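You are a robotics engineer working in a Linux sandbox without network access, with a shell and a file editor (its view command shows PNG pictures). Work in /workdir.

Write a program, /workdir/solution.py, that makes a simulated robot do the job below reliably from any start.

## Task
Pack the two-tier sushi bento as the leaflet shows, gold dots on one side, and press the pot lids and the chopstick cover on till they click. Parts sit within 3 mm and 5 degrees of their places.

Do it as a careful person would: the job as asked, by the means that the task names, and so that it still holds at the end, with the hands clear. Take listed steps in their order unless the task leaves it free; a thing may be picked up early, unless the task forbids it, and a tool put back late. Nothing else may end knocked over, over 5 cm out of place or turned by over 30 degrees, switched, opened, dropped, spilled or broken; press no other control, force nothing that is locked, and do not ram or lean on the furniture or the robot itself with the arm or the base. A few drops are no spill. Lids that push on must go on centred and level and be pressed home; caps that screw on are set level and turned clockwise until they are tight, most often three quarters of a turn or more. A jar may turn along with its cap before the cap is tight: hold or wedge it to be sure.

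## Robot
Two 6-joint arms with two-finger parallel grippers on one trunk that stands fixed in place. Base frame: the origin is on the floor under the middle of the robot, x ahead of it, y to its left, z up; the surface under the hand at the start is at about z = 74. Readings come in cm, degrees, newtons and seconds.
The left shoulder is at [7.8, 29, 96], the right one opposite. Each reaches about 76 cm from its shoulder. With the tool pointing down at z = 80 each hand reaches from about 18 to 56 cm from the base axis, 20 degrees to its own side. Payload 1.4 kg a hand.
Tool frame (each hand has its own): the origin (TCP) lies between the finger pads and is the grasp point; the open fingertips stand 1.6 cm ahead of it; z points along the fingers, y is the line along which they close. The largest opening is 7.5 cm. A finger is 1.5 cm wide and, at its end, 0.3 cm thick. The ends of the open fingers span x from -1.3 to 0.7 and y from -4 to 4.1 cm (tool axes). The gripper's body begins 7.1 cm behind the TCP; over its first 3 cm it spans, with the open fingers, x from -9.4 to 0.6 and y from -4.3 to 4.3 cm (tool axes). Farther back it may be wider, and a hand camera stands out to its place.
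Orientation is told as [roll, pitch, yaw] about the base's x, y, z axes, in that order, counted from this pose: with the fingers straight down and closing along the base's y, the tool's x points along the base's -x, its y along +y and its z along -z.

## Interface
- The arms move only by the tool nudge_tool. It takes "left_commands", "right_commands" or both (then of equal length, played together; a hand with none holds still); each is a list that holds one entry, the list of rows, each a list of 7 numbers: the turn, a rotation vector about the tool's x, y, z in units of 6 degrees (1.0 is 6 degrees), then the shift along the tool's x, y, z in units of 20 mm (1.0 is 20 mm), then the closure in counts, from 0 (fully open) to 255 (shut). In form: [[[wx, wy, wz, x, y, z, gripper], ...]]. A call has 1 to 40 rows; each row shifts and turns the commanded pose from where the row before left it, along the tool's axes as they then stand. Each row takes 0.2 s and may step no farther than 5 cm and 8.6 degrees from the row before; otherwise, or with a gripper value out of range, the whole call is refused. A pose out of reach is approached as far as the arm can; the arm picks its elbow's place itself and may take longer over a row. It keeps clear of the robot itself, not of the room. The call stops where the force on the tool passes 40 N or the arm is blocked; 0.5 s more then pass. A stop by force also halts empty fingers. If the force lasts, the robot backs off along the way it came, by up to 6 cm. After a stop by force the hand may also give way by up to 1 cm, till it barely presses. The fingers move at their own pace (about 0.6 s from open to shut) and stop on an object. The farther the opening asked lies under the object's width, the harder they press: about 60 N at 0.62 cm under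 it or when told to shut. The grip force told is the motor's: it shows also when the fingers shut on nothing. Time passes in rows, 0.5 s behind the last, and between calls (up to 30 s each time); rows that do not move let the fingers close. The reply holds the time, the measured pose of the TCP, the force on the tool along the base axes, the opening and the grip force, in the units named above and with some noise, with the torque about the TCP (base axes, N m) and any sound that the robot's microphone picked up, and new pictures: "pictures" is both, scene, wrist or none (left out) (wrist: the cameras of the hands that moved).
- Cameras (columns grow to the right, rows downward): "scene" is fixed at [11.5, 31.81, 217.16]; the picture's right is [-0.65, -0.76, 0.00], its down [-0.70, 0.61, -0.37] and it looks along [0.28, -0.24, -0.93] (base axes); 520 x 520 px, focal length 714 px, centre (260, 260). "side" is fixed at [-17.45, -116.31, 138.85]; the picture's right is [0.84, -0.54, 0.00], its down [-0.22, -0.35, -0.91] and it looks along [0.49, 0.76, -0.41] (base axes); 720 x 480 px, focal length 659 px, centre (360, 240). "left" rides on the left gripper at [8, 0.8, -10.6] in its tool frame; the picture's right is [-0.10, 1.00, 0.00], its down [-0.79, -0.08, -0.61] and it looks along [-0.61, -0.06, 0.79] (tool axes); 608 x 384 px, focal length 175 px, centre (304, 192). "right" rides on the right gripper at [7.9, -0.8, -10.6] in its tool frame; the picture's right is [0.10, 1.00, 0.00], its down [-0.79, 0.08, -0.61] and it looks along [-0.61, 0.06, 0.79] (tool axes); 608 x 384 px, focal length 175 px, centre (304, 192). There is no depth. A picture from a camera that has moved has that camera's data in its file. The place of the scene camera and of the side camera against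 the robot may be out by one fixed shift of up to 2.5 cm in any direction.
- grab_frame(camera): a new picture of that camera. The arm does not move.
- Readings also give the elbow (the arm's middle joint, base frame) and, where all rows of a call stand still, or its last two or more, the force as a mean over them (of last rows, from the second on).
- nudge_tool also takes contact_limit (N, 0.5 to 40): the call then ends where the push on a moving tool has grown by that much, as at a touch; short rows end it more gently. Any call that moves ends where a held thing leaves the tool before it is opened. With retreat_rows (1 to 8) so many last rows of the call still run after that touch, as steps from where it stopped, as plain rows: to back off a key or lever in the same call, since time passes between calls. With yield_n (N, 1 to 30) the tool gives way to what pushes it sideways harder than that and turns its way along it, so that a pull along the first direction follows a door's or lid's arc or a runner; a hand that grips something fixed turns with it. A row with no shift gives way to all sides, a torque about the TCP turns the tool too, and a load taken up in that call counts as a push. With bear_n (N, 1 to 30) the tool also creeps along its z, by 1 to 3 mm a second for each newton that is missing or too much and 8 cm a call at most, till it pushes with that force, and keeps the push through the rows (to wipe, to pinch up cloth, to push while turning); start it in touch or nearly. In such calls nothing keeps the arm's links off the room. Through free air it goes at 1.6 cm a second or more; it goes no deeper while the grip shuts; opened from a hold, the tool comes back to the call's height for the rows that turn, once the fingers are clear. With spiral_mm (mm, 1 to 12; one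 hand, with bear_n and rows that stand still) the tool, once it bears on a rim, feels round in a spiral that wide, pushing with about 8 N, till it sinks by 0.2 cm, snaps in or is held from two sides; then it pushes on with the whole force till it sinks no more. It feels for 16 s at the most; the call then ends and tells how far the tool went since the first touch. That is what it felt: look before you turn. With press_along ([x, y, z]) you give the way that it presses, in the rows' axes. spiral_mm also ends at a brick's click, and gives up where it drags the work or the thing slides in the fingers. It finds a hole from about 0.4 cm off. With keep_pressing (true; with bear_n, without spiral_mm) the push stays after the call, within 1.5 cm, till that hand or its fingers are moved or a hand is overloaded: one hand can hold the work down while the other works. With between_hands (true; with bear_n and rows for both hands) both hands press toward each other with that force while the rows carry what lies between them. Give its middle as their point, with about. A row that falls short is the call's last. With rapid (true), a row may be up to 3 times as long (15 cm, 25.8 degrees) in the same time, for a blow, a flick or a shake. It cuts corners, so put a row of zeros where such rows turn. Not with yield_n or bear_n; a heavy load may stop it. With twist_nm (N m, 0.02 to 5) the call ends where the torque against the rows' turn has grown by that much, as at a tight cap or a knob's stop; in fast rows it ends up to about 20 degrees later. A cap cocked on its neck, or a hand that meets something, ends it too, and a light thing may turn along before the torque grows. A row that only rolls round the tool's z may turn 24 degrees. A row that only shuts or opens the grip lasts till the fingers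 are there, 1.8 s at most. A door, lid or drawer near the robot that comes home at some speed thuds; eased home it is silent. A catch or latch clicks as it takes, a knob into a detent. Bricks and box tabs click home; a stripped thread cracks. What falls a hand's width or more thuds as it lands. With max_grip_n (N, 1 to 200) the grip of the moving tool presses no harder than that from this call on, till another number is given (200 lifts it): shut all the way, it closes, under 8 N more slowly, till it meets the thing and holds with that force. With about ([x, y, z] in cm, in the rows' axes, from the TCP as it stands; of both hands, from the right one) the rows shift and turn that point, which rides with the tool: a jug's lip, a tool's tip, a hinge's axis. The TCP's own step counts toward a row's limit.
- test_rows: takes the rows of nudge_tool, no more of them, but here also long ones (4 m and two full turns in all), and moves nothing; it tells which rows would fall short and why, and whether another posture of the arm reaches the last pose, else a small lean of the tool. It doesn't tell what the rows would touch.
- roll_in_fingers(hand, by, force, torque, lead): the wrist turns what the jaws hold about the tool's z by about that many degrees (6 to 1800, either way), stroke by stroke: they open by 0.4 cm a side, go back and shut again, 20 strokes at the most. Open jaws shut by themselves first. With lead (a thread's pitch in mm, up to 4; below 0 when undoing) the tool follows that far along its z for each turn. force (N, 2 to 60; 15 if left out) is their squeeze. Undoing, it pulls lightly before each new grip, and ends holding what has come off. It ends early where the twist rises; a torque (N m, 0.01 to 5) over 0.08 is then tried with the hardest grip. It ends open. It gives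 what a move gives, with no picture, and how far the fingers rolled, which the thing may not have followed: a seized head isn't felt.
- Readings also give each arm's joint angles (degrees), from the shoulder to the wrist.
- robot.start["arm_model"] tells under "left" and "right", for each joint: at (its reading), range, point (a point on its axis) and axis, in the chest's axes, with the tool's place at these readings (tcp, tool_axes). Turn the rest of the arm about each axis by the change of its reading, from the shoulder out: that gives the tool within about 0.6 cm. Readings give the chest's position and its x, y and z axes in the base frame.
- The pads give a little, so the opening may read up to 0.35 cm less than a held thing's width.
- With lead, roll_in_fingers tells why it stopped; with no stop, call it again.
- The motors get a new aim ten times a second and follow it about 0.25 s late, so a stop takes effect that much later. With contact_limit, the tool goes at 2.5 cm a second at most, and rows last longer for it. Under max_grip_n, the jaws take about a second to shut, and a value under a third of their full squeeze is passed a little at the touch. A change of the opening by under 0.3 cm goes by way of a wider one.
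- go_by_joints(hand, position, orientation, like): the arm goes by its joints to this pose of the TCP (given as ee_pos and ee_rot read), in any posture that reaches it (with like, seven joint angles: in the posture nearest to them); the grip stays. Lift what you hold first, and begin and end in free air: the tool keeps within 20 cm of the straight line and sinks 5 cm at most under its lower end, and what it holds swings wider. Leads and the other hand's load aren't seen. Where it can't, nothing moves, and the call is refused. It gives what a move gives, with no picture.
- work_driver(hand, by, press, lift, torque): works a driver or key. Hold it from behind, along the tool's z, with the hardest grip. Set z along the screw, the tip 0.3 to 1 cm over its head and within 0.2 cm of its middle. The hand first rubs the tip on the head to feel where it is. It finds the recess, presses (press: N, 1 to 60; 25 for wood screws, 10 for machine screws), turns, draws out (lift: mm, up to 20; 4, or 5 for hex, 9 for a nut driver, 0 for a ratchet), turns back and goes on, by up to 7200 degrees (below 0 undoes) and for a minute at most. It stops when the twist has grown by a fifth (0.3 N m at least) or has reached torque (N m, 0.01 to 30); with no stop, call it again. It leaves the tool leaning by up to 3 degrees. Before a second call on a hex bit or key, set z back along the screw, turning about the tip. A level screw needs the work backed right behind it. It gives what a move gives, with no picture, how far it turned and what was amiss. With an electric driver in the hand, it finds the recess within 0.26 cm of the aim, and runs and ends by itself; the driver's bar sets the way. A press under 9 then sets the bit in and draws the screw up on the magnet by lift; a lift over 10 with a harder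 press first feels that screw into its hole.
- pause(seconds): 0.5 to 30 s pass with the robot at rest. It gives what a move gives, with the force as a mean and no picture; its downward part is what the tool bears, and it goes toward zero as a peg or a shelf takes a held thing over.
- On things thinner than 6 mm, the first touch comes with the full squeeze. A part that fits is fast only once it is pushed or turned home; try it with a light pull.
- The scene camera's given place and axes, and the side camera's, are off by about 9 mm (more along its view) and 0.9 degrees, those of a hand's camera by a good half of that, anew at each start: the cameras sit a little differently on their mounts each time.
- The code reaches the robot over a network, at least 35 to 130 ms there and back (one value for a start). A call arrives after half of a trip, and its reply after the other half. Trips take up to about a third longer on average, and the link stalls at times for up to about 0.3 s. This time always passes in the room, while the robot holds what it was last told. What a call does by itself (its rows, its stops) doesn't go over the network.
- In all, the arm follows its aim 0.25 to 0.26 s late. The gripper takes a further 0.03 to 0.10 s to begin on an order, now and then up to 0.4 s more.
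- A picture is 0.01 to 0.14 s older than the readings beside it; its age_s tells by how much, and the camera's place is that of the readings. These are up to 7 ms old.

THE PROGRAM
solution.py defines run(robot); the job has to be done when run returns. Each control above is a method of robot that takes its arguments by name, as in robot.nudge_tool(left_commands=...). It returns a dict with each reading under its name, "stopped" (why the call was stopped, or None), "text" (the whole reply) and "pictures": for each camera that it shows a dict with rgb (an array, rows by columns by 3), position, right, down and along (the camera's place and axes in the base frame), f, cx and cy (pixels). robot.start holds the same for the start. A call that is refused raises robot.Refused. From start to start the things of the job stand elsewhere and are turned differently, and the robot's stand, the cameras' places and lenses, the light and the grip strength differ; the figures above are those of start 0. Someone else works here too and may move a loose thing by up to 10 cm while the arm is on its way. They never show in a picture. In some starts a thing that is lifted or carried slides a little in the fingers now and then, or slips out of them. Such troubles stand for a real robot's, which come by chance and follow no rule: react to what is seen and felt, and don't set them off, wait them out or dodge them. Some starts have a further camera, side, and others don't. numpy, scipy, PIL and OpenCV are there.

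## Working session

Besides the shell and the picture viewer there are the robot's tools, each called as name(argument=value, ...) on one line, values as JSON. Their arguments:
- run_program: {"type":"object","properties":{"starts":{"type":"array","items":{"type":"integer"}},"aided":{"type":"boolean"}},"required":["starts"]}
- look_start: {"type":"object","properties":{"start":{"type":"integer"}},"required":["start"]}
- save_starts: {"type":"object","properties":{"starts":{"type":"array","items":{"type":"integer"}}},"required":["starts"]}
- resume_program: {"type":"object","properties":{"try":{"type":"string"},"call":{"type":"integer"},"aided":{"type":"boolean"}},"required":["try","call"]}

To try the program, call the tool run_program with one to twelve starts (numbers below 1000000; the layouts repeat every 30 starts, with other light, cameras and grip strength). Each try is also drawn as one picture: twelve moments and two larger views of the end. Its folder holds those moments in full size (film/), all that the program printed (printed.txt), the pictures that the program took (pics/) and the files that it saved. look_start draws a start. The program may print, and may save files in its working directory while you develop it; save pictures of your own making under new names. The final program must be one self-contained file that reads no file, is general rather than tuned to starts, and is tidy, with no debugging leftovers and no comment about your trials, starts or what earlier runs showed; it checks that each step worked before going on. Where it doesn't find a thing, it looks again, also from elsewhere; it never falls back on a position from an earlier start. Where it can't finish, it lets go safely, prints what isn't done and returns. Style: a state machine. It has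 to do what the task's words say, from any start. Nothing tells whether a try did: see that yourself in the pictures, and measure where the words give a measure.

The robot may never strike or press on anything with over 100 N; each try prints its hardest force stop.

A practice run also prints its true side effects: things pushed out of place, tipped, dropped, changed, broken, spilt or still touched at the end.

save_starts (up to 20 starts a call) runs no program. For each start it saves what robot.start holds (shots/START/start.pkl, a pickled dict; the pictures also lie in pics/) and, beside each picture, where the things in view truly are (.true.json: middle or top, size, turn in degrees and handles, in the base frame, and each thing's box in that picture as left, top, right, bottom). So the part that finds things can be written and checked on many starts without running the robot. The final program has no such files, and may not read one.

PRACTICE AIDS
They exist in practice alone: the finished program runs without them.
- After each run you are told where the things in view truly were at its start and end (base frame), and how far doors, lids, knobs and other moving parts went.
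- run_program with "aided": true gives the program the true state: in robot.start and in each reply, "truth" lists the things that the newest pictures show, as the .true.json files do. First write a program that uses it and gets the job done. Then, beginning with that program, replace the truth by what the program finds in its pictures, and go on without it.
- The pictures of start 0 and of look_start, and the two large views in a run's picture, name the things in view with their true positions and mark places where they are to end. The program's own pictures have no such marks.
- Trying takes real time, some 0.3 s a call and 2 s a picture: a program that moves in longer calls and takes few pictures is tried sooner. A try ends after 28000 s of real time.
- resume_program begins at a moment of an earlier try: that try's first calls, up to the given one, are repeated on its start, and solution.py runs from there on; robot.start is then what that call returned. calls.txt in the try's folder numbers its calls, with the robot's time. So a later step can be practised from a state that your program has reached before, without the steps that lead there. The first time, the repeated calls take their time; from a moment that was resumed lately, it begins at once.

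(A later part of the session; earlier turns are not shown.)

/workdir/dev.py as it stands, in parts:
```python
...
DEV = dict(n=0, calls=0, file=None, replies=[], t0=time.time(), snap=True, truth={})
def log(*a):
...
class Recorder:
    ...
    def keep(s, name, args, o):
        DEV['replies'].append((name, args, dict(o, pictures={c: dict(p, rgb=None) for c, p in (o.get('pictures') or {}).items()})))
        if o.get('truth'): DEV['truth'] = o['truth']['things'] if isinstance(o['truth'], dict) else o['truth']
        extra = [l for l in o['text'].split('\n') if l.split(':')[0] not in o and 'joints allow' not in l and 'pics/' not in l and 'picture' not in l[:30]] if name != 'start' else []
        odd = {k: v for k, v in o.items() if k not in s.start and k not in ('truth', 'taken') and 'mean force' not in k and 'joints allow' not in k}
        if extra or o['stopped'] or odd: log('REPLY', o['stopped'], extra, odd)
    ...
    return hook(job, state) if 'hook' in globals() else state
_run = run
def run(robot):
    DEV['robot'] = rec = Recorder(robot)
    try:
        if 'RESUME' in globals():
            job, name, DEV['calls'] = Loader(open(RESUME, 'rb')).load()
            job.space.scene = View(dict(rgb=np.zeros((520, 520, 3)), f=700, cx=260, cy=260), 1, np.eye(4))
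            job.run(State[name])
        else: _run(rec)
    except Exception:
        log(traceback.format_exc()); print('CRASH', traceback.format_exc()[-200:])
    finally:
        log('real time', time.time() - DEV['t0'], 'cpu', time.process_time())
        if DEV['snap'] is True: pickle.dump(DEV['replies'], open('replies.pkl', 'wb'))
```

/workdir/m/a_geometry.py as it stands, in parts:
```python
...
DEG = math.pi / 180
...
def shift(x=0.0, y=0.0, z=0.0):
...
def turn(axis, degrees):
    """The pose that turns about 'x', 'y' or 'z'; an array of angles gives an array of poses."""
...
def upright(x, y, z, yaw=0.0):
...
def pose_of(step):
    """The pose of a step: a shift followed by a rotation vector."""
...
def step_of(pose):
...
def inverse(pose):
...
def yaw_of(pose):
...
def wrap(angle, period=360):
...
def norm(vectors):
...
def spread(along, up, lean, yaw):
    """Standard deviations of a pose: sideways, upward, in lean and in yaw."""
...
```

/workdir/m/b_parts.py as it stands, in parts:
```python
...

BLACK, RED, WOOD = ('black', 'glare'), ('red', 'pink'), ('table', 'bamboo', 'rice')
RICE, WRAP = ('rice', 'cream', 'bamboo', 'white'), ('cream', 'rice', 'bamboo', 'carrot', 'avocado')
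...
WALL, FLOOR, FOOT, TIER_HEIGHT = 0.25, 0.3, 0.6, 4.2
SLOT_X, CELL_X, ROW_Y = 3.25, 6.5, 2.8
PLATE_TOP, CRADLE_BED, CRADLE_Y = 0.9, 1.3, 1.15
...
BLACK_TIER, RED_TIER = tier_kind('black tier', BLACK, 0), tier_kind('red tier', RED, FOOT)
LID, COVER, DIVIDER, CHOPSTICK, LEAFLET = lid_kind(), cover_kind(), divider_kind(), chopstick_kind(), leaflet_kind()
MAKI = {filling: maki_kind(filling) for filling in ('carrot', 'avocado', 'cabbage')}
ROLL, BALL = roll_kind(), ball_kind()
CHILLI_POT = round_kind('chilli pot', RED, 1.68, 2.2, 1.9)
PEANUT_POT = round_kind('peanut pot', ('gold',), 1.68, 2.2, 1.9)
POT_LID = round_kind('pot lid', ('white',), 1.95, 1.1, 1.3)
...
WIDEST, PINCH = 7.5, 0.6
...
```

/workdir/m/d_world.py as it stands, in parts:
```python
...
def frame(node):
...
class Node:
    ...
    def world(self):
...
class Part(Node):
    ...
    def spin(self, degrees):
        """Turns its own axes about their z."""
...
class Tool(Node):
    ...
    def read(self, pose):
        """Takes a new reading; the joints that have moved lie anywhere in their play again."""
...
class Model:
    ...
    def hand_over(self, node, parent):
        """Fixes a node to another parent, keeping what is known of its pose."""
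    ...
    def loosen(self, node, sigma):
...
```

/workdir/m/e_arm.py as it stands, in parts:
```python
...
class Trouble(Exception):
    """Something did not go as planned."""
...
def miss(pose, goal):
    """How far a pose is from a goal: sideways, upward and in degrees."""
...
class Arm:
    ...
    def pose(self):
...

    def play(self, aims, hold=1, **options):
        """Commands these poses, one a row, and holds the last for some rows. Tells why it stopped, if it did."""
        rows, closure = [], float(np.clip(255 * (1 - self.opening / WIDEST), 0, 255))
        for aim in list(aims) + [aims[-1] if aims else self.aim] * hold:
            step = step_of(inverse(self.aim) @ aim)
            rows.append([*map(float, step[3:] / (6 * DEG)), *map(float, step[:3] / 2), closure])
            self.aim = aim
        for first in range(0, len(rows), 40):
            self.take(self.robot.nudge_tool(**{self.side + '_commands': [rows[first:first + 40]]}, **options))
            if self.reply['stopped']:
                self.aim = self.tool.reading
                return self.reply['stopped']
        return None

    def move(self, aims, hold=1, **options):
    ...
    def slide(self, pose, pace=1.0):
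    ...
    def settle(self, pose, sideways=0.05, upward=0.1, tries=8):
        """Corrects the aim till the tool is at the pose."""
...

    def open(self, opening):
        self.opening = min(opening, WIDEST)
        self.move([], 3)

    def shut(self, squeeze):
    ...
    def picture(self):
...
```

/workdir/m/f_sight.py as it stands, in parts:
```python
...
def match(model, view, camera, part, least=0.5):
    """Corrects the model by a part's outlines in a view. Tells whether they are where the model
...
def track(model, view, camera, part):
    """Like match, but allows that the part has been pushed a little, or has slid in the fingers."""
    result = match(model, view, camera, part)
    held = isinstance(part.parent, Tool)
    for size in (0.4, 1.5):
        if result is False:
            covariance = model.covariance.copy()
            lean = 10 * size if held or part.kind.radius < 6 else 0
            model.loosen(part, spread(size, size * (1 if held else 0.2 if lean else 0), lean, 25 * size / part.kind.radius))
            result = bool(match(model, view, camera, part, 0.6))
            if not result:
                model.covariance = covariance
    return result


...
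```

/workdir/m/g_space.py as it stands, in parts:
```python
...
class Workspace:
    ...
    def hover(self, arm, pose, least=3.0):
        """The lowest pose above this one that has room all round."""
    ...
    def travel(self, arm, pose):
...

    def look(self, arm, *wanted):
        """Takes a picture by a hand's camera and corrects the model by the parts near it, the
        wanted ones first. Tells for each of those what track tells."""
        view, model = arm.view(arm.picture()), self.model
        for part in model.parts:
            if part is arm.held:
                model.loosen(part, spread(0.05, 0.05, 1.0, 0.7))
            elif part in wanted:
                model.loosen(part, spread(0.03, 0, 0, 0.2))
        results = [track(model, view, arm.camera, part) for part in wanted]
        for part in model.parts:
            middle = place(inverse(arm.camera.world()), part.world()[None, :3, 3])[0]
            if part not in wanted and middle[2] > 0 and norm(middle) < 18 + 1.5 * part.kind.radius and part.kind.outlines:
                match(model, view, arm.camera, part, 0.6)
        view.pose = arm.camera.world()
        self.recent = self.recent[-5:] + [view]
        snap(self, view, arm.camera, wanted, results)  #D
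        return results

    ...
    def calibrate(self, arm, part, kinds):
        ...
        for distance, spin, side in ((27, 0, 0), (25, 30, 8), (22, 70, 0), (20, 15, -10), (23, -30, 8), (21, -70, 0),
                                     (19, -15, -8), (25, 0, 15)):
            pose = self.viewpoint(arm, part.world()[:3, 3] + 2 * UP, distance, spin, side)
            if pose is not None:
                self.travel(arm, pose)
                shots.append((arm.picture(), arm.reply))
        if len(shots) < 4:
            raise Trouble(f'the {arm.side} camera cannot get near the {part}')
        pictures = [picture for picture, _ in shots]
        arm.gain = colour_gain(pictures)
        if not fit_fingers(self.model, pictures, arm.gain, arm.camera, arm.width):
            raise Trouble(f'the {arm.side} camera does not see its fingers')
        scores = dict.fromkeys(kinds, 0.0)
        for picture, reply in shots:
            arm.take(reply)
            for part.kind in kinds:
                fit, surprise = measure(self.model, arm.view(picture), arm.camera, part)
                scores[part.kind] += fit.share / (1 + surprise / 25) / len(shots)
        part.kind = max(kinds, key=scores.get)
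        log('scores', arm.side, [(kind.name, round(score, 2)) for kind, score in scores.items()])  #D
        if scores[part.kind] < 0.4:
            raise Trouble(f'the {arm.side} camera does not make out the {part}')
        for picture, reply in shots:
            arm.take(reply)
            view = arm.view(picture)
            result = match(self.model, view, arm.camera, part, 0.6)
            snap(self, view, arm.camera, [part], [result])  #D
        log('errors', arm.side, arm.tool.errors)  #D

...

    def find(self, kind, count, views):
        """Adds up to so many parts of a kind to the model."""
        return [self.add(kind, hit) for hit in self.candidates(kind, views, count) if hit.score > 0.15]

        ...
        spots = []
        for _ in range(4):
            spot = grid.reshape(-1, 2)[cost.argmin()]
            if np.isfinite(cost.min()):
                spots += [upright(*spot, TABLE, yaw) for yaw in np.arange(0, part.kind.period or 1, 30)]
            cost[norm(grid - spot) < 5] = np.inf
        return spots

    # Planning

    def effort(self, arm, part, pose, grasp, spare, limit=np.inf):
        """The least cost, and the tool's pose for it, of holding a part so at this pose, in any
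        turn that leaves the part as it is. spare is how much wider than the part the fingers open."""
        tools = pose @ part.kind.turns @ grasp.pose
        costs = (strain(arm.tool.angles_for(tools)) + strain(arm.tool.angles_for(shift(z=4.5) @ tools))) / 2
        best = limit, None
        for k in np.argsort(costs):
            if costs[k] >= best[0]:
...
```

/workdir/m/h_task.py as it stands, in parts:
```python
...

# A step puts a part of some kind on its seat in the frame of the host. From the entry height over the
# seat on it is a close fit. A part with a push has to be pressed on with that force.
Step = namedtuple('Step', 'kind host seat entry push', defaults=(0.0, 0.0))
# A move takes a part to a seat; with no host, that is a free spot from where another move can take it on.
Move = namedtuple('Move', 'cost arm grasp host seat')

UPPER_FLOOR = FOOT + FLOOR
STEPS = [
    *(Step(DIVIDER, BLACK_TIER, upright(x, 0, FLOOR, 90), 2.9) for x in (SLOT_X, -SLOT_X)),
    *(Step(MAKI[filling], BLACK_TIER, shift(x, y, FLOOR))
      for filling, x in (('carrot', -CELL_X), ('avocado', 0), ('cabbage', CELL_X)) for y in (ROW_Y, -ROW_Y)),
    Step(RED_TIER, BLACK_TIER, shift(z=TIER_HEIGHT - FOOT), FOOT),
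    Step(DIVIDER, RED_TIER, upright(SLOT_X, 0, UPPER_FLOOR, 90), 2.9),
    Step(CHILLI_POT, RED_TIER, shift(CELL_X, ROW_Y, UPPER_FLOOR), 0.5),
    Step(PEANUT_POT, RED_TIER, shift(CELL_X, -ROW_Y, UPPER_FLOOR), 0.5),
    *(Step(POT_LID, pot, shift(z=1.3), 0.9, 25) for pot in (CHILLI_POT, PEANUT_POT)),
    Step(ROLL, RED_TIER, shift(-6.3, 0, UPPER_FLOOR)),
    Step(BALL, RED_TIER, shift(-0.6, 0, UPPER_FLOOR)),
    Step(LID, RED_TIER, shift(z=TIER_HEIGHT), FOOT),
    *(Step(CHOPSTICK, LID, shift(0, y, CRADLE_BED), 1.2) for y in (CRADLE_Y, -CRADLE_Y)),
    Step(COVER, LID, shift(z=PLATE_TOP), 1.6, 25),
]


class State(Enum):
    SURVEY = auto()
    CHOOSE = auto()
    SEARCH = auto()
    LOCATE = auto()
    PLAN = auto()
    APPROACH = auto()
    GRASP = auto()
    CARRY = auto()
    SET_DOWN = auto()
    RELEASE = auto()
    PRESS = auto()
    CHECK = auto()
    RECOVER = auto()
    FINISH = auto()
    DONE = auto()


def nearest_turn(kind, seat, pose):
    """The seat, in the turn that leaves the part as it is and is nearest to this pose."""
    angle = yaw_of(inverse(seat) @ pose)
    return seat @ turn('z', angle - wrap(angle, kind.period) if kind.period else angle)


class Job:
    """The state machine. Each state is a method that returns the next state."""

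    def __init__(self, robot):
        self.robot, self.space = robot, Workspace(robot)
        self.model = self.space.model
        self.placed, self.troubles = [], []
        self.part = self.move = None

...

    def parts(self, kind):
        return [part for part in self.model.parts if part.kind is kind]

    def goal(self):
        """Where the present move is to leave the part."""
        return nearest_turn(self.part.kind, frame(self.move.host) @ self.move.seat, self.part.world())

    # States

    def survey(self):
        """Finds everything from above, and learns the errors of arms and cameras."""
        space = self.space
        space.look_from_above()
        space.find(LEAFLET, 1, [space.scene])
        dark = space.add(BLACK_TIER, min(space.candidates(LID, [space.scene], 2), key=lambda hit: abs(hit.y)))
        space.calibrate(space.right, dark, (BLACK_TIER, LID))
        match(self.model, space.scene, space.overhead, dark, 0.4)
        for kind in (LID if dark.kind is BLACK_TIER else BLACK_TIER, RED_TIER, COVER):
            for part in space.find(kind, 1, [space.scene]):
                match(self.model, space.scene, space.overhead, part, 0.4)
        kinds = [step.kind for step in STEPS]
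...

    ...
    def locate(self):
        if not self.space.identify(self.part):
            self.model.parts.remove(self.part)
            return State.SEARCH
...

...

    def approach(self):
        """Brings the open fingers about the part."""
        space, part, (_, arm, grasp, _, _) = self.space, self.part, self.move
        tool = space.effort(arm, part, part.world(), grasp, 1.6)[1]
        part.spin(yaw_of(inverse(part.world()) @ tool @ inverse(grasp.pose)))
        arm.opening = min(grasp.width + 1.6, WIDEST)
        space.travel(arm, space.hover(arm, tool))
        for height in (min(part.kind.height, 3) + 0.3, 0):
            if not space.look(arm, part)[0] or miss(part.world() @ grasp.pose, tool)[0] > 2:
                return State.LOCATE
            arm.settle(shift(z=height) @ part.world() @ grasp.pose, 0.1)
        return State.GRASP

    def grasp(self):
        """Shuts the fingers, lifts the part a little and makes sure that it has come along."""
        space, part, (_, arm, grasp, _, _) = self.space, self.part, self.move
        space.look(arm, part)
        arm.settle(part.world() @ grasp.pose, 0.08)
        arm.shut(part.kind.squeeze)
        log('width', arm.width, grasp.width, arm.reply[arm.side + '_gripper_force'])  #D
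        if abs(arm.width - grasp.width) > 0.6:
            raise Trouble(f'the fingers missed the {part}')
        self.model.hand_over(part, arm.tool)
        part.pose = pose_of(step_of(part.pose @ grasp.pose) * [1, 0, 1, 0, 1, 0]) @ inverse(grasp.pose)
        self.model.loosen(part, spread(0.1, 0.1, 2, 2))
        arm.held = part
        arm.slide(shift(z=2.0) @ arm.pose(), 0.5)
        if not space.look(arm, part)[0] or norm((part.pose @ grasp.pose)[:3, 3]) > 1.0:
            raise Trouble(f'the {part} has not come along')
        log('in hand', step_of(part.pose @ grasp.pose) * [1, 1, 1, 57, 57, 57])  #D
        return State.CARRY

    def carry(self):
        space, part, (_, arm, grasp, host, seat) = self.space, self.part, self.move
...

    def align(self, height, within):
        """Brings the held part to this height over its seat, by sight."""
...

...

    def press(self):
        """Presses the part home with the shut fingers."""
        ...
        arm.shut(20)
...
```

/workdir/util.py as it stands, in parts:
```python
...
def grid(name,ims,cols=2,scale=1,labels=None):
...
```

View /workdir/v/a.png

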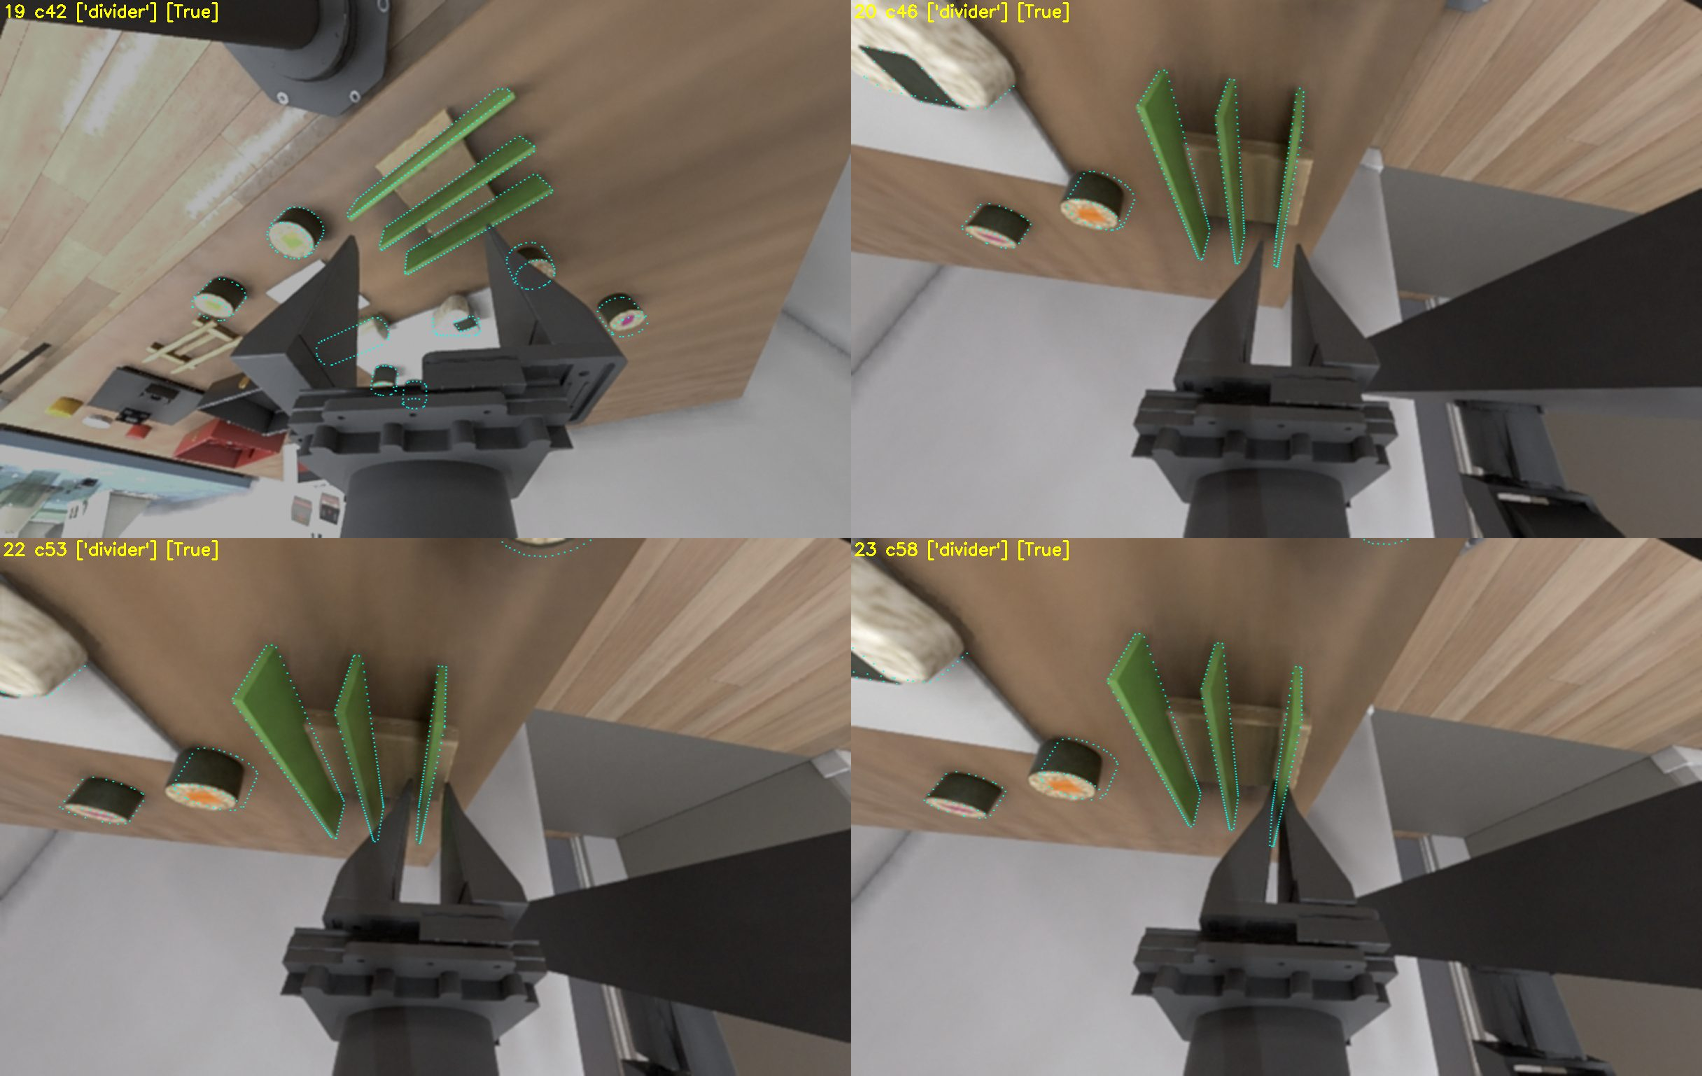

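```bash
cd /workdir && python3 - <<'E'
def sub(f,a,b):
    s=open(f).read(); assert a in s,(f,a); open(f,'w').write(s.replace(a,b,1))
def between(f,a,b,new):
    s=open(f).read(); i=s.index(a); j=s.index(b,i); open(f,'w').write(s[:i]+new+s[j:])
G='m/g_space.py'; H='m/h_task.py'; A='m/e_arm.py'
between(G,'    def look(self','        for part in model.parts:','''    def look(self, arm, *wanted):
        return self.observe(arm, arm.picture(), [part for part in wanted if part])

    def observe(self, arm, picture, wanted):
        """Corrects the model by the parts near a hand's camera, the wanted ones first. Tells for
        each of those what track tells."""
        view, model = arm.view(picture), self.model
''')
sub(G,'''        pictures = [picture for picture, _ in shots]
''','''        self.learn(arm, part, kinds, shots)

    def learn(self, arm, part, kinds, shots):
        self.model.loosen(part, spread(3, 0, 0, 5))
        pictures = [picture for picture, _ in shots]
''')
sub(G,"result = match(self.model, view, arm.camera, part, 0.6)","result = track(self.model, view, arm.camera, part)")
sub(G,'''    def find(self, kind''','''    def register(self, part):
        """Corrects the overhead camera and a large part by each other."""
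        track(self.model, self.scene, self.overhead, part)

    def lose(self, part):
        self.model.parts.remove(part)

    def find(self, kind''')
sub(G,'''    # Planning
''','''    # Holding

    def take_hold(self, arm, part, grasp):
        """Fixes a part to a hand whose fingers have shut on it and so have centred it."""
        part.spin(yaw_of(inverse(part.world()) @ nearest_turn(part.kind, part.world(), arm.pose() @ inverse(grasp.pose))))
        self.model.hand_over(part, arm.tool)
        part.pose = pose_of(step_of(part.pose @ grasp.pose) * [1, 0, 1, 0, 1, 0]) @ inverse(grasp.pose)
        self.model.loosen(part, spread(0.06, 0.06, 1.5, 1.5))
        arm.held = part

    def let_go(self, arm, host):
        self.model.hand_over(arm.held, host)
        self.model.loosen(arm.held, spread(0.15, 0.15, 2, 2))
        arm.held = None

    # Planning
''')
between(H,'def nearest_turn','class Job','')
sub('m/b_parts.py','''BLACK, RED, WOOD =''','''def nearest_turn(kind, seat, pose):
    """The seat, in that turn which leaves a part of this kind as it is and is nearest to the pose."""
    angle = yaw_of(inverse(seat) @ pose)
    return seat @ turn('z', angle - wrap(angle, kind.period) if kind.period else angle)


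BLACK, RED, WOOD =''')
sub(H,"match(self.model, space.scene, space.overhead, dark, 0.4)","space.register(dark)")
sub(H,"match(self.model, space.scene, space.overhead, part, 0.4)","space.register(part)")
sub(H,"self.model.parts.remove(self.part)","self.space.lose(self.part)")
sub('m/f_sight.py','for size in (0.4, 1.5):','for size in (0.4, 1.5) if held else (0.4, 1.5, 4.0):')
sub('m/f_sight.py','lean = 10 * size if','lean = min(10 * size, 15) if')
sub('m/f_sight.py','size * (1 if held else 0.2 if lean else 0)','size if held else 0.3 if lean else 0')
sub(A,'''    def open(self''','''    def descend(self, pose, height):
        """Goes down over a pose till it is that high above it, or meets something. Tells whether it got there."""
        above = miss(self.pose(), pose)[1]
        while above > height + 0.15:
            self.slide(shift(z=max(above - 0.6, height)) @ pose, 0.4)
            before, above, lead = above, miss(self.pose(), pose)[1], miss(self.tool.reading, self.aim)[1]
            log('    descend %.2f aside %.2f lead %.2f' % (above, miss(self.pose(), pose)[0], lead), self.reply[self.side + '_force'])  #D
            if lead > (0.7 if before - above < 0.25 else 1.1):
                self.aim = shift(z=lead - 0.3) @ self.aim
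                self.move([])
                return False
        return True

    def open(self''')
between(A,'    def play(','        for first in','''    def play(self, aims, hold=1, **options):
        """Commands these poses, one a row, and holds the last for some rows. Tells why it stopped, if it did."""
        rows, closure = [], float(np.clip(255 * (1 - self.opening / WIDEST), 0, 255))
        for aim in list(aims) + [aims[-1] if aims else self.aim] * hold:
            step = step_of(inverse(self.aim) @ aim)
            rows.append([*map(float, step[3:] / (6 * DEG)), *map(float, step[:3] / 2), closure])
            self.aim = aim
''')
sub(A,'''                self.aim = shift(z=lead - 0.3) @ self.aim
                self.move([])
''','''                self.move([shift(z=(lead - 0.3) * k / 2) @ self.aim for k in (1, 2)])
''')
between(H,'    def approach(','    def carry(','''    def approach(self):
        """Brings the open fingers about the part."""
        space, part, (_, arm, grasp, _, _) = self.space, self.part, self.move
        planned = space.effort(arm, part, part.world(), grasp, 1.6)[1]
        arm.opening = min(grasp.width + 1.6, WIDEST)
        space.travel(arm, space.hover(arm, planned))
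        for height in (min(part.kind.height, 2.5) + 0.3, 0):
            if not space.look(arm, part)[0] or miss(self.grip(), planned)[0] > 2:
                return State.LOCATE
            arm.settle(shift(z=miss(arm.pose(), self.grip())[1]) @ self.grip(), 0.15, 1.0)
            if not arm.descend(self.grip(), height):
                raise Trouble(f'the fingers met something on their way to the {part}')
        return State.GRASP

    def grasp(self):
        """Shuts the fingers, lifts the part a little and makes sure that it has come along."""
        space, part, (_, arm, grasp, _, _) = self.space, self.part, self.move
        space.look(arm, part)
        arm.settle(self.grip(), 0.08, 0.15)
        arm.shut(part.kind.squeeze)
        log('width', arm.width, grasp.width, arm.reply[arm.side + '_gripper_force'])  #D
        if abs(arm.width - grasp.width) > 0.6:
            raise Trouble(f'the fingers missed the {part}')
        space.take_hold(arm, part, grasp)
        arm.slide(shift(z=2.0) @ arm.pose(), 0.5)
        if not space.look(arm, part)[0] or norm((part.pose @ grasp.pose)[:3, 3]) > 1.0:
            raise Trouble(f'the {part} has not come along')
        log('in hand', step_of(part.pose @ grasp.pose) * [1, 1, 1, 57, 57, 57])  #D
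        return State.CARRY

''')
sub(H,'''    # States
''','''    def grip(self):
        """Where the tool has to be to grasp the part."""
        held = self.move.arm.pose() @ inverse(self.move.grasp.pose)
        return nearest_turn(self.part.kind, self.part.world(), held) @ self.move.grasp.pose

    # States
''')
between(H,'    def align(','    def press(','''    def align(self, offset, height, within):
        """Brings the held part to this height over its seat, by sight; gives the tool's pose for the seat."""
        arm, part = self.move.arm, self.part
        for attempt in range(4):
            results = self.space.look(arm, part, self.move.host)
            if results[0] is False:
                raise Trouble(f'the {part} is not in the hand')
            tool = self.goal(offset) @ inverse(part.pose)
            aside, above, turned = miss(part.world(), self.goal(offset))
            log('  align %.2f: %.2f %.2f %.1f' % (height, aside, above, turned), results)  #D
            error = aside + turned * DEG * part.kind.radius / 3
            if error < within and above < height + 0.3:
                break
            if error > 0.15:
                arm.settle(shift(z=above) @ tool, 0.1, 0.3)
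            if not arm.descend(tool, height):
                return None
            arm.settle(shift(z=height) @ tool, within * 0.6, 0.2)
            if error < 2 * within and above < height + 0.3:
                break
        return tool

    def set_down(self):
        """Aligns the part over its seat and lowers it; where it meets an edge it is lifted and tried a little aside."""
        arm, part = self.move.arm, self.part
        entry, play = (self.step.entry, np.array(self.step.play)) if self.move.host else (0.0, np.array([0.3, 0.3]))
        for offset in NUDGES * play:
            tool = self.align(offset, entry + 0.5, 0.1 if entry else 0.15)
            if tool is not None:
                arm.descend(tool, -1.0)
            self.space.look(arm, part, self.move.host)
            height = miss(part.world(), self.goal())[1]
            log('  seated?', offset, step_of(inverse(self.goal()) @ part.world()) * [1, 1, 1, 57, 57, 57])  #D
            if height < (entry / 2 if entry else 0.7) or self.step.push:
                return State.RELEASE
            arm.slide(shift(z=max(entry - height, 0) + 1.0) @ arm.pose(), 0.5)
        raise Trouble(f'the {part} does not go in')

    def release(self):
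        space, (_, arm, _, host, _) = self.space, self.move
        space.let_go(arm, host)
        arm.open(arm.width + 1.0)
        arm.slide(shift(z=2.5) @ arm.pose(), 0.5)
        arm.slide(space.hover(arm, arm.pose(), 1))
        if host is None:
            return State.LOCATE
        return State.PRESS if self.step.push else State.CHECK

''')
between(H,'    def goal(','    def grip(','''    def goal(self, offset=(0, 0)):
        """Where the present move is to leave the part."""
        return nearest_turn(self.part.kind, frame(self.move.host) @ self.move.seat @ shift(*offset), self.part.world())

''')
between(H,'# A step puts','class State','''# A step puts a part of some kind on its seat in the frame of the host. From the entry height over the
# seat on it is a close fit, with so much play along its x and y. A part with a push is pressed on with that force.
Step = namedtuple('Step', 'kind host seat entry play push', defaults=(0.0, (0.15, 0.15), 0.0))
# A move takes a part to a seat; with no host, that is a free spot from where another move can take it on.
Move = namedtuple('Move', 'cost arm grasp host seat')

UPPER_FLOOR = FOOT + FLOOR
STEPS = [
    *(Step(DIVIDER, BLACK_TIER, upright(x, 0, FLOOR, 90), 2.9, (0.2, 0.08)) for x in (SLOT_X, -SLOT_X)),
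    *(Step(MAKI[filling], BLACK_TIER, shift(x, y, FLOOR))
      for filling, x in (('carrot', -CELL_X), ('avocado', 0), ('cabbage', CELL_X)) for y in (ROW_Y, -ROW_Y)),
    Step(RED_TIER, BLACK_TIER, shift(z=TIER_HEIGHT - FOOT), FOOT, (0.1, 0.1)),
    Step(DIVIDER, RED_TIER, upright(SLOT_X, 0, UPPER_FLOOR, 90), 2.9, (0.2, 0.08)),
    Step(CHILLI_POT, RED_TIER, shift(CELL_X, ROW_Y, UPPER_FLOOR), 0.5),
    Step(PEANUT_POT, RED_TIER, shift(CELL_X, -ROW_Y, UPPER_FLOOR), 0.5),
    *(Step(POT_LID, pot, shift(z=1.3), 0.9, (0.1, 0.1), 25) for pot in (CHILLI_POT, PEANUT_POT)),
    Step(ROLL, RED_TIER, shift(-6.3, 0, UPPER_FLOOR)),
    Step(BALL, RED_TIER, shift(-0.6, 0, UPPER_FLOOR)),
    Step(LID, RED_TIER, shift(z=TIER_HEIGHT), FOOT, (0.1, 0.1)),
    *(Step(CHOPSTICK, LID, shift(0, y, CRADLE_BED), 1.2, (0.2, 0.2)) for y in (CRADLE_Y, -CRADLE_Y)),
    Step(COVER, LID, shift(z=PLATE_TOP), 1.6, (0.1, 0.1), 25),
]
NUDGES = np.array([(0, 0), (0, 0), (1, 0), (-1, 0), (0, 1), (0, -1), (1, 1), (-1, -1), (1, -1), (-1, 1), (2, 0), (-2, 0),
                   (0, 2), (0, -2)])


''')
sub('dev.py','_run = run','''DEV['events'] = []; DEV['parts'] = []
def coded(o):
    if isinstance(o, Part): return ('P', [n for n in o.model.nodes if isinstance(n, Part)].index(o))
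    if isinstance(o, Arm): return ('A', o.side)
    if isinstance(o, Kind): return ('K', o.name)
    if isinstance(o, (Hit, Grasp)): return (type(o).__name__, tuple(o))
    if isinstance(o, dict): return ('pic' if 'rgb' in o else 'reply', o['call'])
    if isinstance(o, (list, tuple)): return ('L', [coded(x) for x in o])
    return ('V', o)
def recorded(name):
    f = getattr(Workspace, name)
    def g(s, *a):
        DEV['events'].append((DEV['calls'], name, [coded(x) for x in a])); return f(s, *a)
    setattr(Workspace, name, g)
for name in ('observe', 'learn', 'add', 'register', 'lose', 'take_hold', 'let_go'): recorded(name)
_run = run''')
sub('dev.py',"pickle.dump(DEV['replies'], open('replies.pkl', 'wb'))","pickle.dump(DEV['replies'], open('replies.pkl', 'wb')); pickle.dump(DEV['events'], open('events.pkl', 'wb'))")
sub('dev.py',"        DEV['replies'].append(","        o['call'] = DEV['calls']\n        for p in (o.get('pictures') or {}).values(): p['call'] = DEV['calls']\n        DEV['replies'].append(")
sub('dev.py',"k not in ('truth', 'taken')","k not in ('truth', 'taken', 'call')")
E
python3 build.py
```

```text
1779 lines
```

run_program(starts=[3,10,19], aided=true)

```text
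start 3: the program ran to its end; ended at 292 s after 159 calls; force stops 0; side effects: bento maki00 is still touched; picture: runs/014_start3/film.png
truly, at the start (base frame, cm): black bento tier middle [49.1, -21.3, 76.1], turned -95.0 degrees; red bento tier middle [56.7, -47.8, 76.4], turned -83.0 degrees; bento divider middle [30.4, 17.7, 75.9], turned -87.0 degrees; bento divider middle [33.5, 17.9, 75.9], turned -87.0 degrees; bento divider middle [36.7, 18.1, 75.9], turned -87.0 degrees; carrot maki middle [59.3, -2.1, 75.9], turned -13.0 degrees; carrot maki middle [44.2, 21.1, 75.6], turned 0.0 degrees; avocado maki middle [30.8, -7.4, 75.3], turned -135.0 degrees; avocado maki middle [29.9, 5.7, 75.3], turned 92.0 degrees; cabbage maki middle [53.2, -3.4, 75.9], turned -134.0 degrees; cabbage maki middle [56.2, 27.8, 75.3], turned -78.0 degrees; rice paper roll middle [43.4, -0.6, 75.5], turned 177.0 degrees; rice ball middle [46.6, 11.5, 75.9], turned 179.0 degrees; peanut sauce pot middle [31.7, -59.0, 75.1], turned 1.0 degrees; chilli sauce pot middle [44.5, -62.9, 75.1], turned 96.0 degrees; bento lid middle [38.8, -44.4, 75.2], turned -83.0 degrees
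truly, at the end (base frame, cm): black bento tier middle [49.0, -21.3, 76.1], turned -95.0 degrees; red bento tier middle [56.7, -47.8, 76.4], turned -83.0 degrees; bento divider middle [48.8, -24.5, 75.9], turned 175.0 degrees; bento divider middle [49.3, -18.1, 75.9], turned 175.0 degrees; bento divider middle [36.4, 18.0, 75.9], turned -87.0 degrees; carrot maki middle [59.2, -2.3, 77.3], turned -14.0 degrees; carrot maki middle [44.2, 21.1, 75.6], turned 0.0 degrees; avocado maki middle [30.8, -7.4, 75.3], turned -135.0 degrees; avocado maki middle [29.9, 5.7, 75.3], turned 92.0 degrees; cabbage maki middle [53.2, -3.4, 75.9], turned -134.0 degrees; cabbage maki middle [56.2, 27.8, 75.3], turned -78.0 degrees; rice paper roll middle [43.4, -0.6, 75.5], turned 177.0 degrees; rice ball middle [46.6, 11.5, 75.9], turned 179.0 degrees; peanut sauce pot middle [31.7, -59.0, 75.1], turned 1.0 degrees; chilli sauce pot middle [44.5, -62.9, 75.1], turned 96.0 degrees; bento lid middle [33.3, -44.9, 75.2], turned -84.0 degrees
Not done: carrot maki ['the carrot maki has not come along']

start 10: the program ran to its end; ended at 134 s after 57 calls; force stops 0; side effects: none; picture: runs/014_start10/film.png
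truly, at the start (base frame, cm): black bento tier middle [42.5, -25.0, 76.1], turned -90.0 degrees; red bento tier middle [53.8, -49.0, 76.4], turned -79.0 degrees; bento divider middle [24.5, 15.1, 75.9], turned -97.0 degrees; bento divider middle [27.6, 14.7, 75.9], turned -97.0 degrees; bento divider middle [30.8, 14.3, 75.9], turned -97.0 degrees; carrot maki middle [62.0, 13.3, 75.3], turned 131.0 degrees; carrot maki middle [61.7, 0.8, 75.3], turned -146.0 degrees; avocado maki middle [52.2, -2.3, 75.9], turned -148.0 degrees; avocado maki middle [40.5, 22.4, 75.3], turned -71.0 degrees; cabbage maki middle [36.1, -11.5, 75.3], turned -87.0 degrees; cabbage maki middle [40.0, 0.2, 75.6], turned 16.0 degrees; rice paper roll middle [44.6, 9.1, 76.1], turned 111.0 degrees; rice ball middle [26.6, -2.4, 75.7], turned -84.0 degrees; peanut sauce pot middle [30.5, -63.5, 75.1], turned -22.0 degrees; chilli sauce pot middle [39.0, -75.1, 75.1], turned -25.0 degrees; bento lid middle [33.7, -46.4, 75.2], turned 0.0 degrees
truly, at the end (base frame, cm): black bento tier middle [42.5, -25.0, 76.1], turned -90.0 degrees; red bento tier middle [53.8, -49.0, 76.4], turned -79.0 degrees; bento divider middle [24.5, 15.1, 75.9], turned -97.0 degrees; bento divider middle [27.6, 14.7, 75.9], turned -97.0 degrees; bento divider middle [30.8, 14.3, 75.9], turned -97.0 degrees; carrot maki middle [62.0, 13.3, 75.3], turned 131.0 degrees; carrot maki middle [61.7, 0.8, 75.3], turned -146.0 degrees; avocado maki middle [52.2, -2.3, 75.9], turned -148.0 degrees; avocado maki middle [40.5, 22.4, 75.3], turned -71.0 degrees; cabbage maki middle [36.1, -11.5, 75.3], turned -87.0 degrees; cabbage maki middle [40.0, 0.2, 75.6], turned 16.0 degrees; rice paper roll middle [44.6, 9.1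, 76.1], turned 111.0 degrees; rice ball middle [26.6, -2.4, 75.7], turned -84.0 degrees; peanut sauce pot middle [30.5, -63.5, 75.1], turned -22.0 degrees; chilli sauce pot middle [39.0, -75.1, 75.1], turned -25.0 degrees; bento lid middle [33.7, -46.4, 75.2], turned 0.0 degrees
Not done: divider ['the fingers met something on their way to the divider']

start 19: the program ran to its end; ended at 142 s after 65 calls; force stops 0; side effects: none; picture: runs/014_start19/film.png
truly, at the start (base frame, cm): black bento tier middle [37.2, -24.0, 76.1], turned -90.0 degrees; red bento tier middle [48.6, -50.8, 76.4], turned -107.0 degrees; bento divider middle [21.9, 13.9, 75.9], turned -74.0 degrees; bento divider middle [25.0, 14.7, 75.9], turned -74.0 degrees; bento divider middle [28.1, 15.6, 75.9], turned -74.0 degrees; carrot maki middle [61.7, 10.6, 75.3], turned -128.0 degrees; carrot maki middle [44.0, 11.8, 75.9], turned -100.0 degrees; avocado maki middle [26.5, -4.6, 75.8], turned -96.0 degrees; avocado maki middle [36.5, 21.9, 75.3], turned -66.0 degrees; cabbage maki middle [44.4, 21.7, 75.3], turned 149.0 degrees; cabbage maki middle [60.8, 0.2, 75.3], turned 147.0 degrees; rice paper roll middle [38.0, -8.7, 76.1], turned -71.0 degrees; rice ball middle [35.1, 6.2, 75.7], turned 109.0 degrees; peanut sauce pot middle [22.5, -72.4, 75.1], turned -172.0 degrees; chilli sauce pot middle [46.4, -69.2, 75.1], turned 29.0 degrees; bento lid middle [29.5, -49.0, 75.2], turned -90.0 degrees
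truly, at the end (base frame, cm): black bento tier middle [37.2, -24.0, 76.1], turned -90.0 degrees; red bento tier middle [48.6, -50.8, 76.4], turned -107.0 degrees; bento divider middle [23.1, 13.2, 75.9], turned -66.0 degrees; bento divider middle [26.0, 14.6, 76.0], turned -66.0 degrees; bento divider middle [28.9, 15.8, 76.0], turned -66.0 degrees; carrot maki middle [61.7, 10.6, 75.3], turned -128.0 degrees; carrot maki middle [44.0, 11.8, 75.9], turned -100.0 degrees; avocado maki middle [26.5, -4.6, 75.8], turned -96.0 degrees; avocado maki middle [36.5, 21.9, 75.3], turned -66.0 degrees; cabbage maki middle [44.4, 21.7, 75.3], turned 149.0 degrees; cabbage maki middle [60.8, 0.2, 75.3], turned 147.0 degrees; rice paper roll middle [38.0, -8.7, 76.1], turned -71.0 degrees; rice ball middle [35.1, 6.2, 75.7], turned 109.0 degrees; peanut sauce pot middle [22.5, -72.4, 75.1], turned -172.0 degrees; chilli sauce pot middle [46.4, -69.2, 75.1], turned 29.0 degrees; bento lid middle [29.5, -49.0, 75.2], turned -90.0 degrees
Not done: divider ['the fingers met something on their way to the divider']
```

```bash
cd /workdir && for r in 014_start3 014_start10 014_start19; do grep -v "swing\|found\|settle\|real time" runs/$r/log.txt | cut -c1-130 | grep -v "match.* 0 0.00" | tail -24; echo; done;  mkdir -p /tmp/x; python3 - <<'E'
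import glob,cv2
from util import grid
ims=[]
for r,ks in (('014_start3',(-2,-1)),('014_start10',(-1,)),('014_start19',(-1,))):
    f=sorted(glob.glob(f'/workdir/runs/{r}/s[0-9]*.jpg')); ims+=[cv2.imread(f[k])[...,::-1] for k in ks]
grid('a',ims,2,.7)
E
```

```text
 149     descend 0.48 aside 0.09 lead 0.54 [1.2, -0.6, 0.3]
 150     descend -0.09 aside 0.14 lead 0.45 [-0.2, 0.8, -0.2]
 150 STATE GRASP 2 carrot maki real 156
 151     match carrot maki 74 0.27 chi 0 blur 3.5 [ 0.03  0.1   0.08  0.01 -0.12 -0.11]
 151     match carrot maki 75 0.27 chi 0 blur 6.4 [ 0.07  0.11  0.03 -0.69  0.28  0.16]
 151     match carrot maki 75 0.29 chi 0 blur 18.0 [ 0.09  0.12  0.03 -0.57  0.06  2.23]
 151     match carrot maki 75 0.29 chi 0 blur 46.9 [ 0.07  0.1   0.09  0.26 -1.49  5.84]
 151     match chopstick cover 22 1.00 chi 1 blur 2.6 [-0.   -0.08  0.09 -0.16 -0.22 -0.13]
 151     match cabbage maki 127 0.50 chi 3 blur 18.0 [ 0.14 -0.24  0.29 -0.32 -0.82 10.61]
 151     match rice ball 12 0.44 chi 1 blur 2.4 [ 0.14 -0.13  0.09 -0.06 -0.    0.22]
 151   snap 40 ['carrot maki'] [False]
 151     TRUTH carrot maki [0.21 0.34 0.01] yaw -0.0 lean 1.4/0
 157 width 3.47 3.6 11.7
 159     match carrot maki 56 0.39 chi 0 blur 3.9 [0.06 0.04 0.1  0.14 0.19 0.31]
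 159     match carrot maki 56 0.37 chi 0 blur 6.9 [ 0.07  0.04  0.1   0.2   0.11 -0.27]
 159     match carrot maki 55 0.37 chi 0 blur 21.9 [ 0.52  0.01 -0.22 -1.35  0.6  -1.33]
 159     match chopstick cover 23 1.00 chi 0 blur 2.6 [-0.01 -0.07  0.08 -0.13 -0.08 -0.07]
 159     match cabbage maki 118 0.53 chi 3 blur 16.0 [ 0.21 -0.21  0.27  0.33 -0.72 10.99]
 159     match rice ball 18 0.59 chi 2 blur 2.4 [ 0.06 -0.17  0.21 -0.07  0.09  0.14]
 159   snap 41 ['carrot maki'] [False]
 159     TRUTH carrot maki [ 0.07  0.35 -0.02] yaw -0.0 lean 0.5/1
 159 TROUBLE the carrot maki has not come along
 159 STATE RECOVER 2 carrot maki real 163
 159 STATE FINISH 2 carrot maki real 163

  42     match divider 97 0.95 chi 5 blur 9.8 [ 0.41 -0.15 -0.08 -3.29  0.3  -1.  ]
  42     match divider 94 0.80 chi 4 blur 9.2 [ 0.5  -0.18 -0.09 -2.71 -0.34 -1.13]
  42     match divider 92 0.78 chi 1 blur 8.6 [ 0.08 -0.03  0.09  0.25 -0.91 -1.11]
  42     match chopstick 75 0.46 chi 8 blur 7.1 [ 2.01  2.21 -0.03  0.07  0.11  1.01]
  42   snap 19 ['divider'] [True]
  42     TRUTH divider [-0.43  0.52  0.04] yaw -0.1 lean 2.6/0
  42 STATE PLAN 0 divider real 56
  42 move divider right 0.0 black tier [ -0.16   0.     2.98   0.   -14.92   0.  ]
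  42 STATE APPROACH 0 divider real 56
  46     match divider 84 0.97 chi 1 blur 5.6 [ 0.14 -0.3   0.02  0.32 -0.02 -0.12]
  46     match divider 84 0.96 chi 2 blur 2.3 [-0.03  0.05  0.3   1.07 -0.48  0.16]
  46     match divider 83 0.92 chi 2 blur 1.1 [ 0.03  0.02 -0.09 -0.45 -0.17  0.14]
  46     match chopstick 27 0.00 chi 0 blur 10.7 [ 0.   -0.03 -0.    0.    0.   -0.07]
  46   snap 20 ['divider'] [True]
  46     TRUTH divider [-0.38  0.49  0.02] yaw -0.0 lean 2.4/0
  50     descend 5.62 aside 0.13 lead 0.51 [-0.6, -0.1, 0.6]
  51     descend 4.97 aside 0.10 lead 0.46 [0.2, -0.6, -0.5]
  52     descend 4.28 aside 0.02 lead 0.37 [0.6, 0.7, 0.1]
  53     descend 3.91 aside 0.06 lead 0.60 [-0.1, 0.0, 1.1]
  54 REPLY None [] {'right hand out of reach, approached as far as the arm can': 'row 1 (row 1: the arm would meet the other arm; 
  54     descend 3.91 aside 0.06 lead 1.20 [-0.4, 0.5, 0.3]
  55 TROUBLE the fingers met something on their way to the divider
  55 STATE RECOVER 0 divider real 65
  55 STATE FINISH 0 divider real 65

  46     TRUTH divider [-0.35  0.29  0.08] yaw 0.6 lean 1.1/0
  48     descend 7.78 aside 0.08 lead -0.10 [0.5, 0.7, 0.4]
  49     descend 7.42 aside 0.10 lead 0.15 [-0.2, 0.3, -0.1]
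  50     descend 7.07 aside 0.01 lead 0.41 [-0.3, -0.5, 1.0]
  51     descend 6.29 aside 0.08 lead 0.22 [0.2, 0.0, -0.5]
  52     descend 5.72 aside 0.07 lead 0.25 [-0.7, -0.3, 0.2]
  53     descend 5.16 aside 0.15 lead 0.30 [0.0, -0.5, 0.1]
  54     descend 4.57 aside 0.04 lead 0.30 [-0.1, -0.6, 0.6]
  55     descend 4.00 aside 0.03 lead 0.33 [0.2, 0.0, 0.5]
  56     descend 3.48 aside 0.03 lead 0.41 [0.4, -0.1, 0.7]
  57     descend 2.89 aside 0.03 lead 0.42 [0.3, -0.4, 0.7]
  58     match divider 91 0.83 chi 1 blur 3.4 [ 0.05  0.04  0.12 -0.05 -0.71 -0.16]
  58     match divider 70 0.96 chi 1 blur 1.6 [ 0.03  0.03 -0.03  0.45 -0.52 -0.07]
  58     match divider 91 0.90 chi 4 blur 1.3 [-0.06  0.    0.16 -0.36  0.08  0.22]
  58     match rice ball 14 0.58 chi 3 blur 11.4 [-0.56 -0.6   0.04 -3.64 10.51 -1.57]
  58   snap 21 ['divider'] [True]
  58     TRUTH divider [-0.36  0.27  0.07] yaw 0.5 lean 1.4/0
  59     descend 2.11 aside 0.06 lead 0.37 [0.1, -0.3, 0.1]
  60     descend 1.52 aside 0.02 lead 0.37 [0.1, 0.7, 0.5]
  61     descend 0.92 aside 0.05 lead 0.36 [0.5, 0.9, 0.4]
  62     descend 0.69 aside 0.04 lead 0.72 [0.0, -0.3, 0.0]
  63 TROUBLE the fingers met something on their way to the divider
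  63 STATE RECOVER 0 divider real 71
  63 STATE FINISH 0 divider real 71
```

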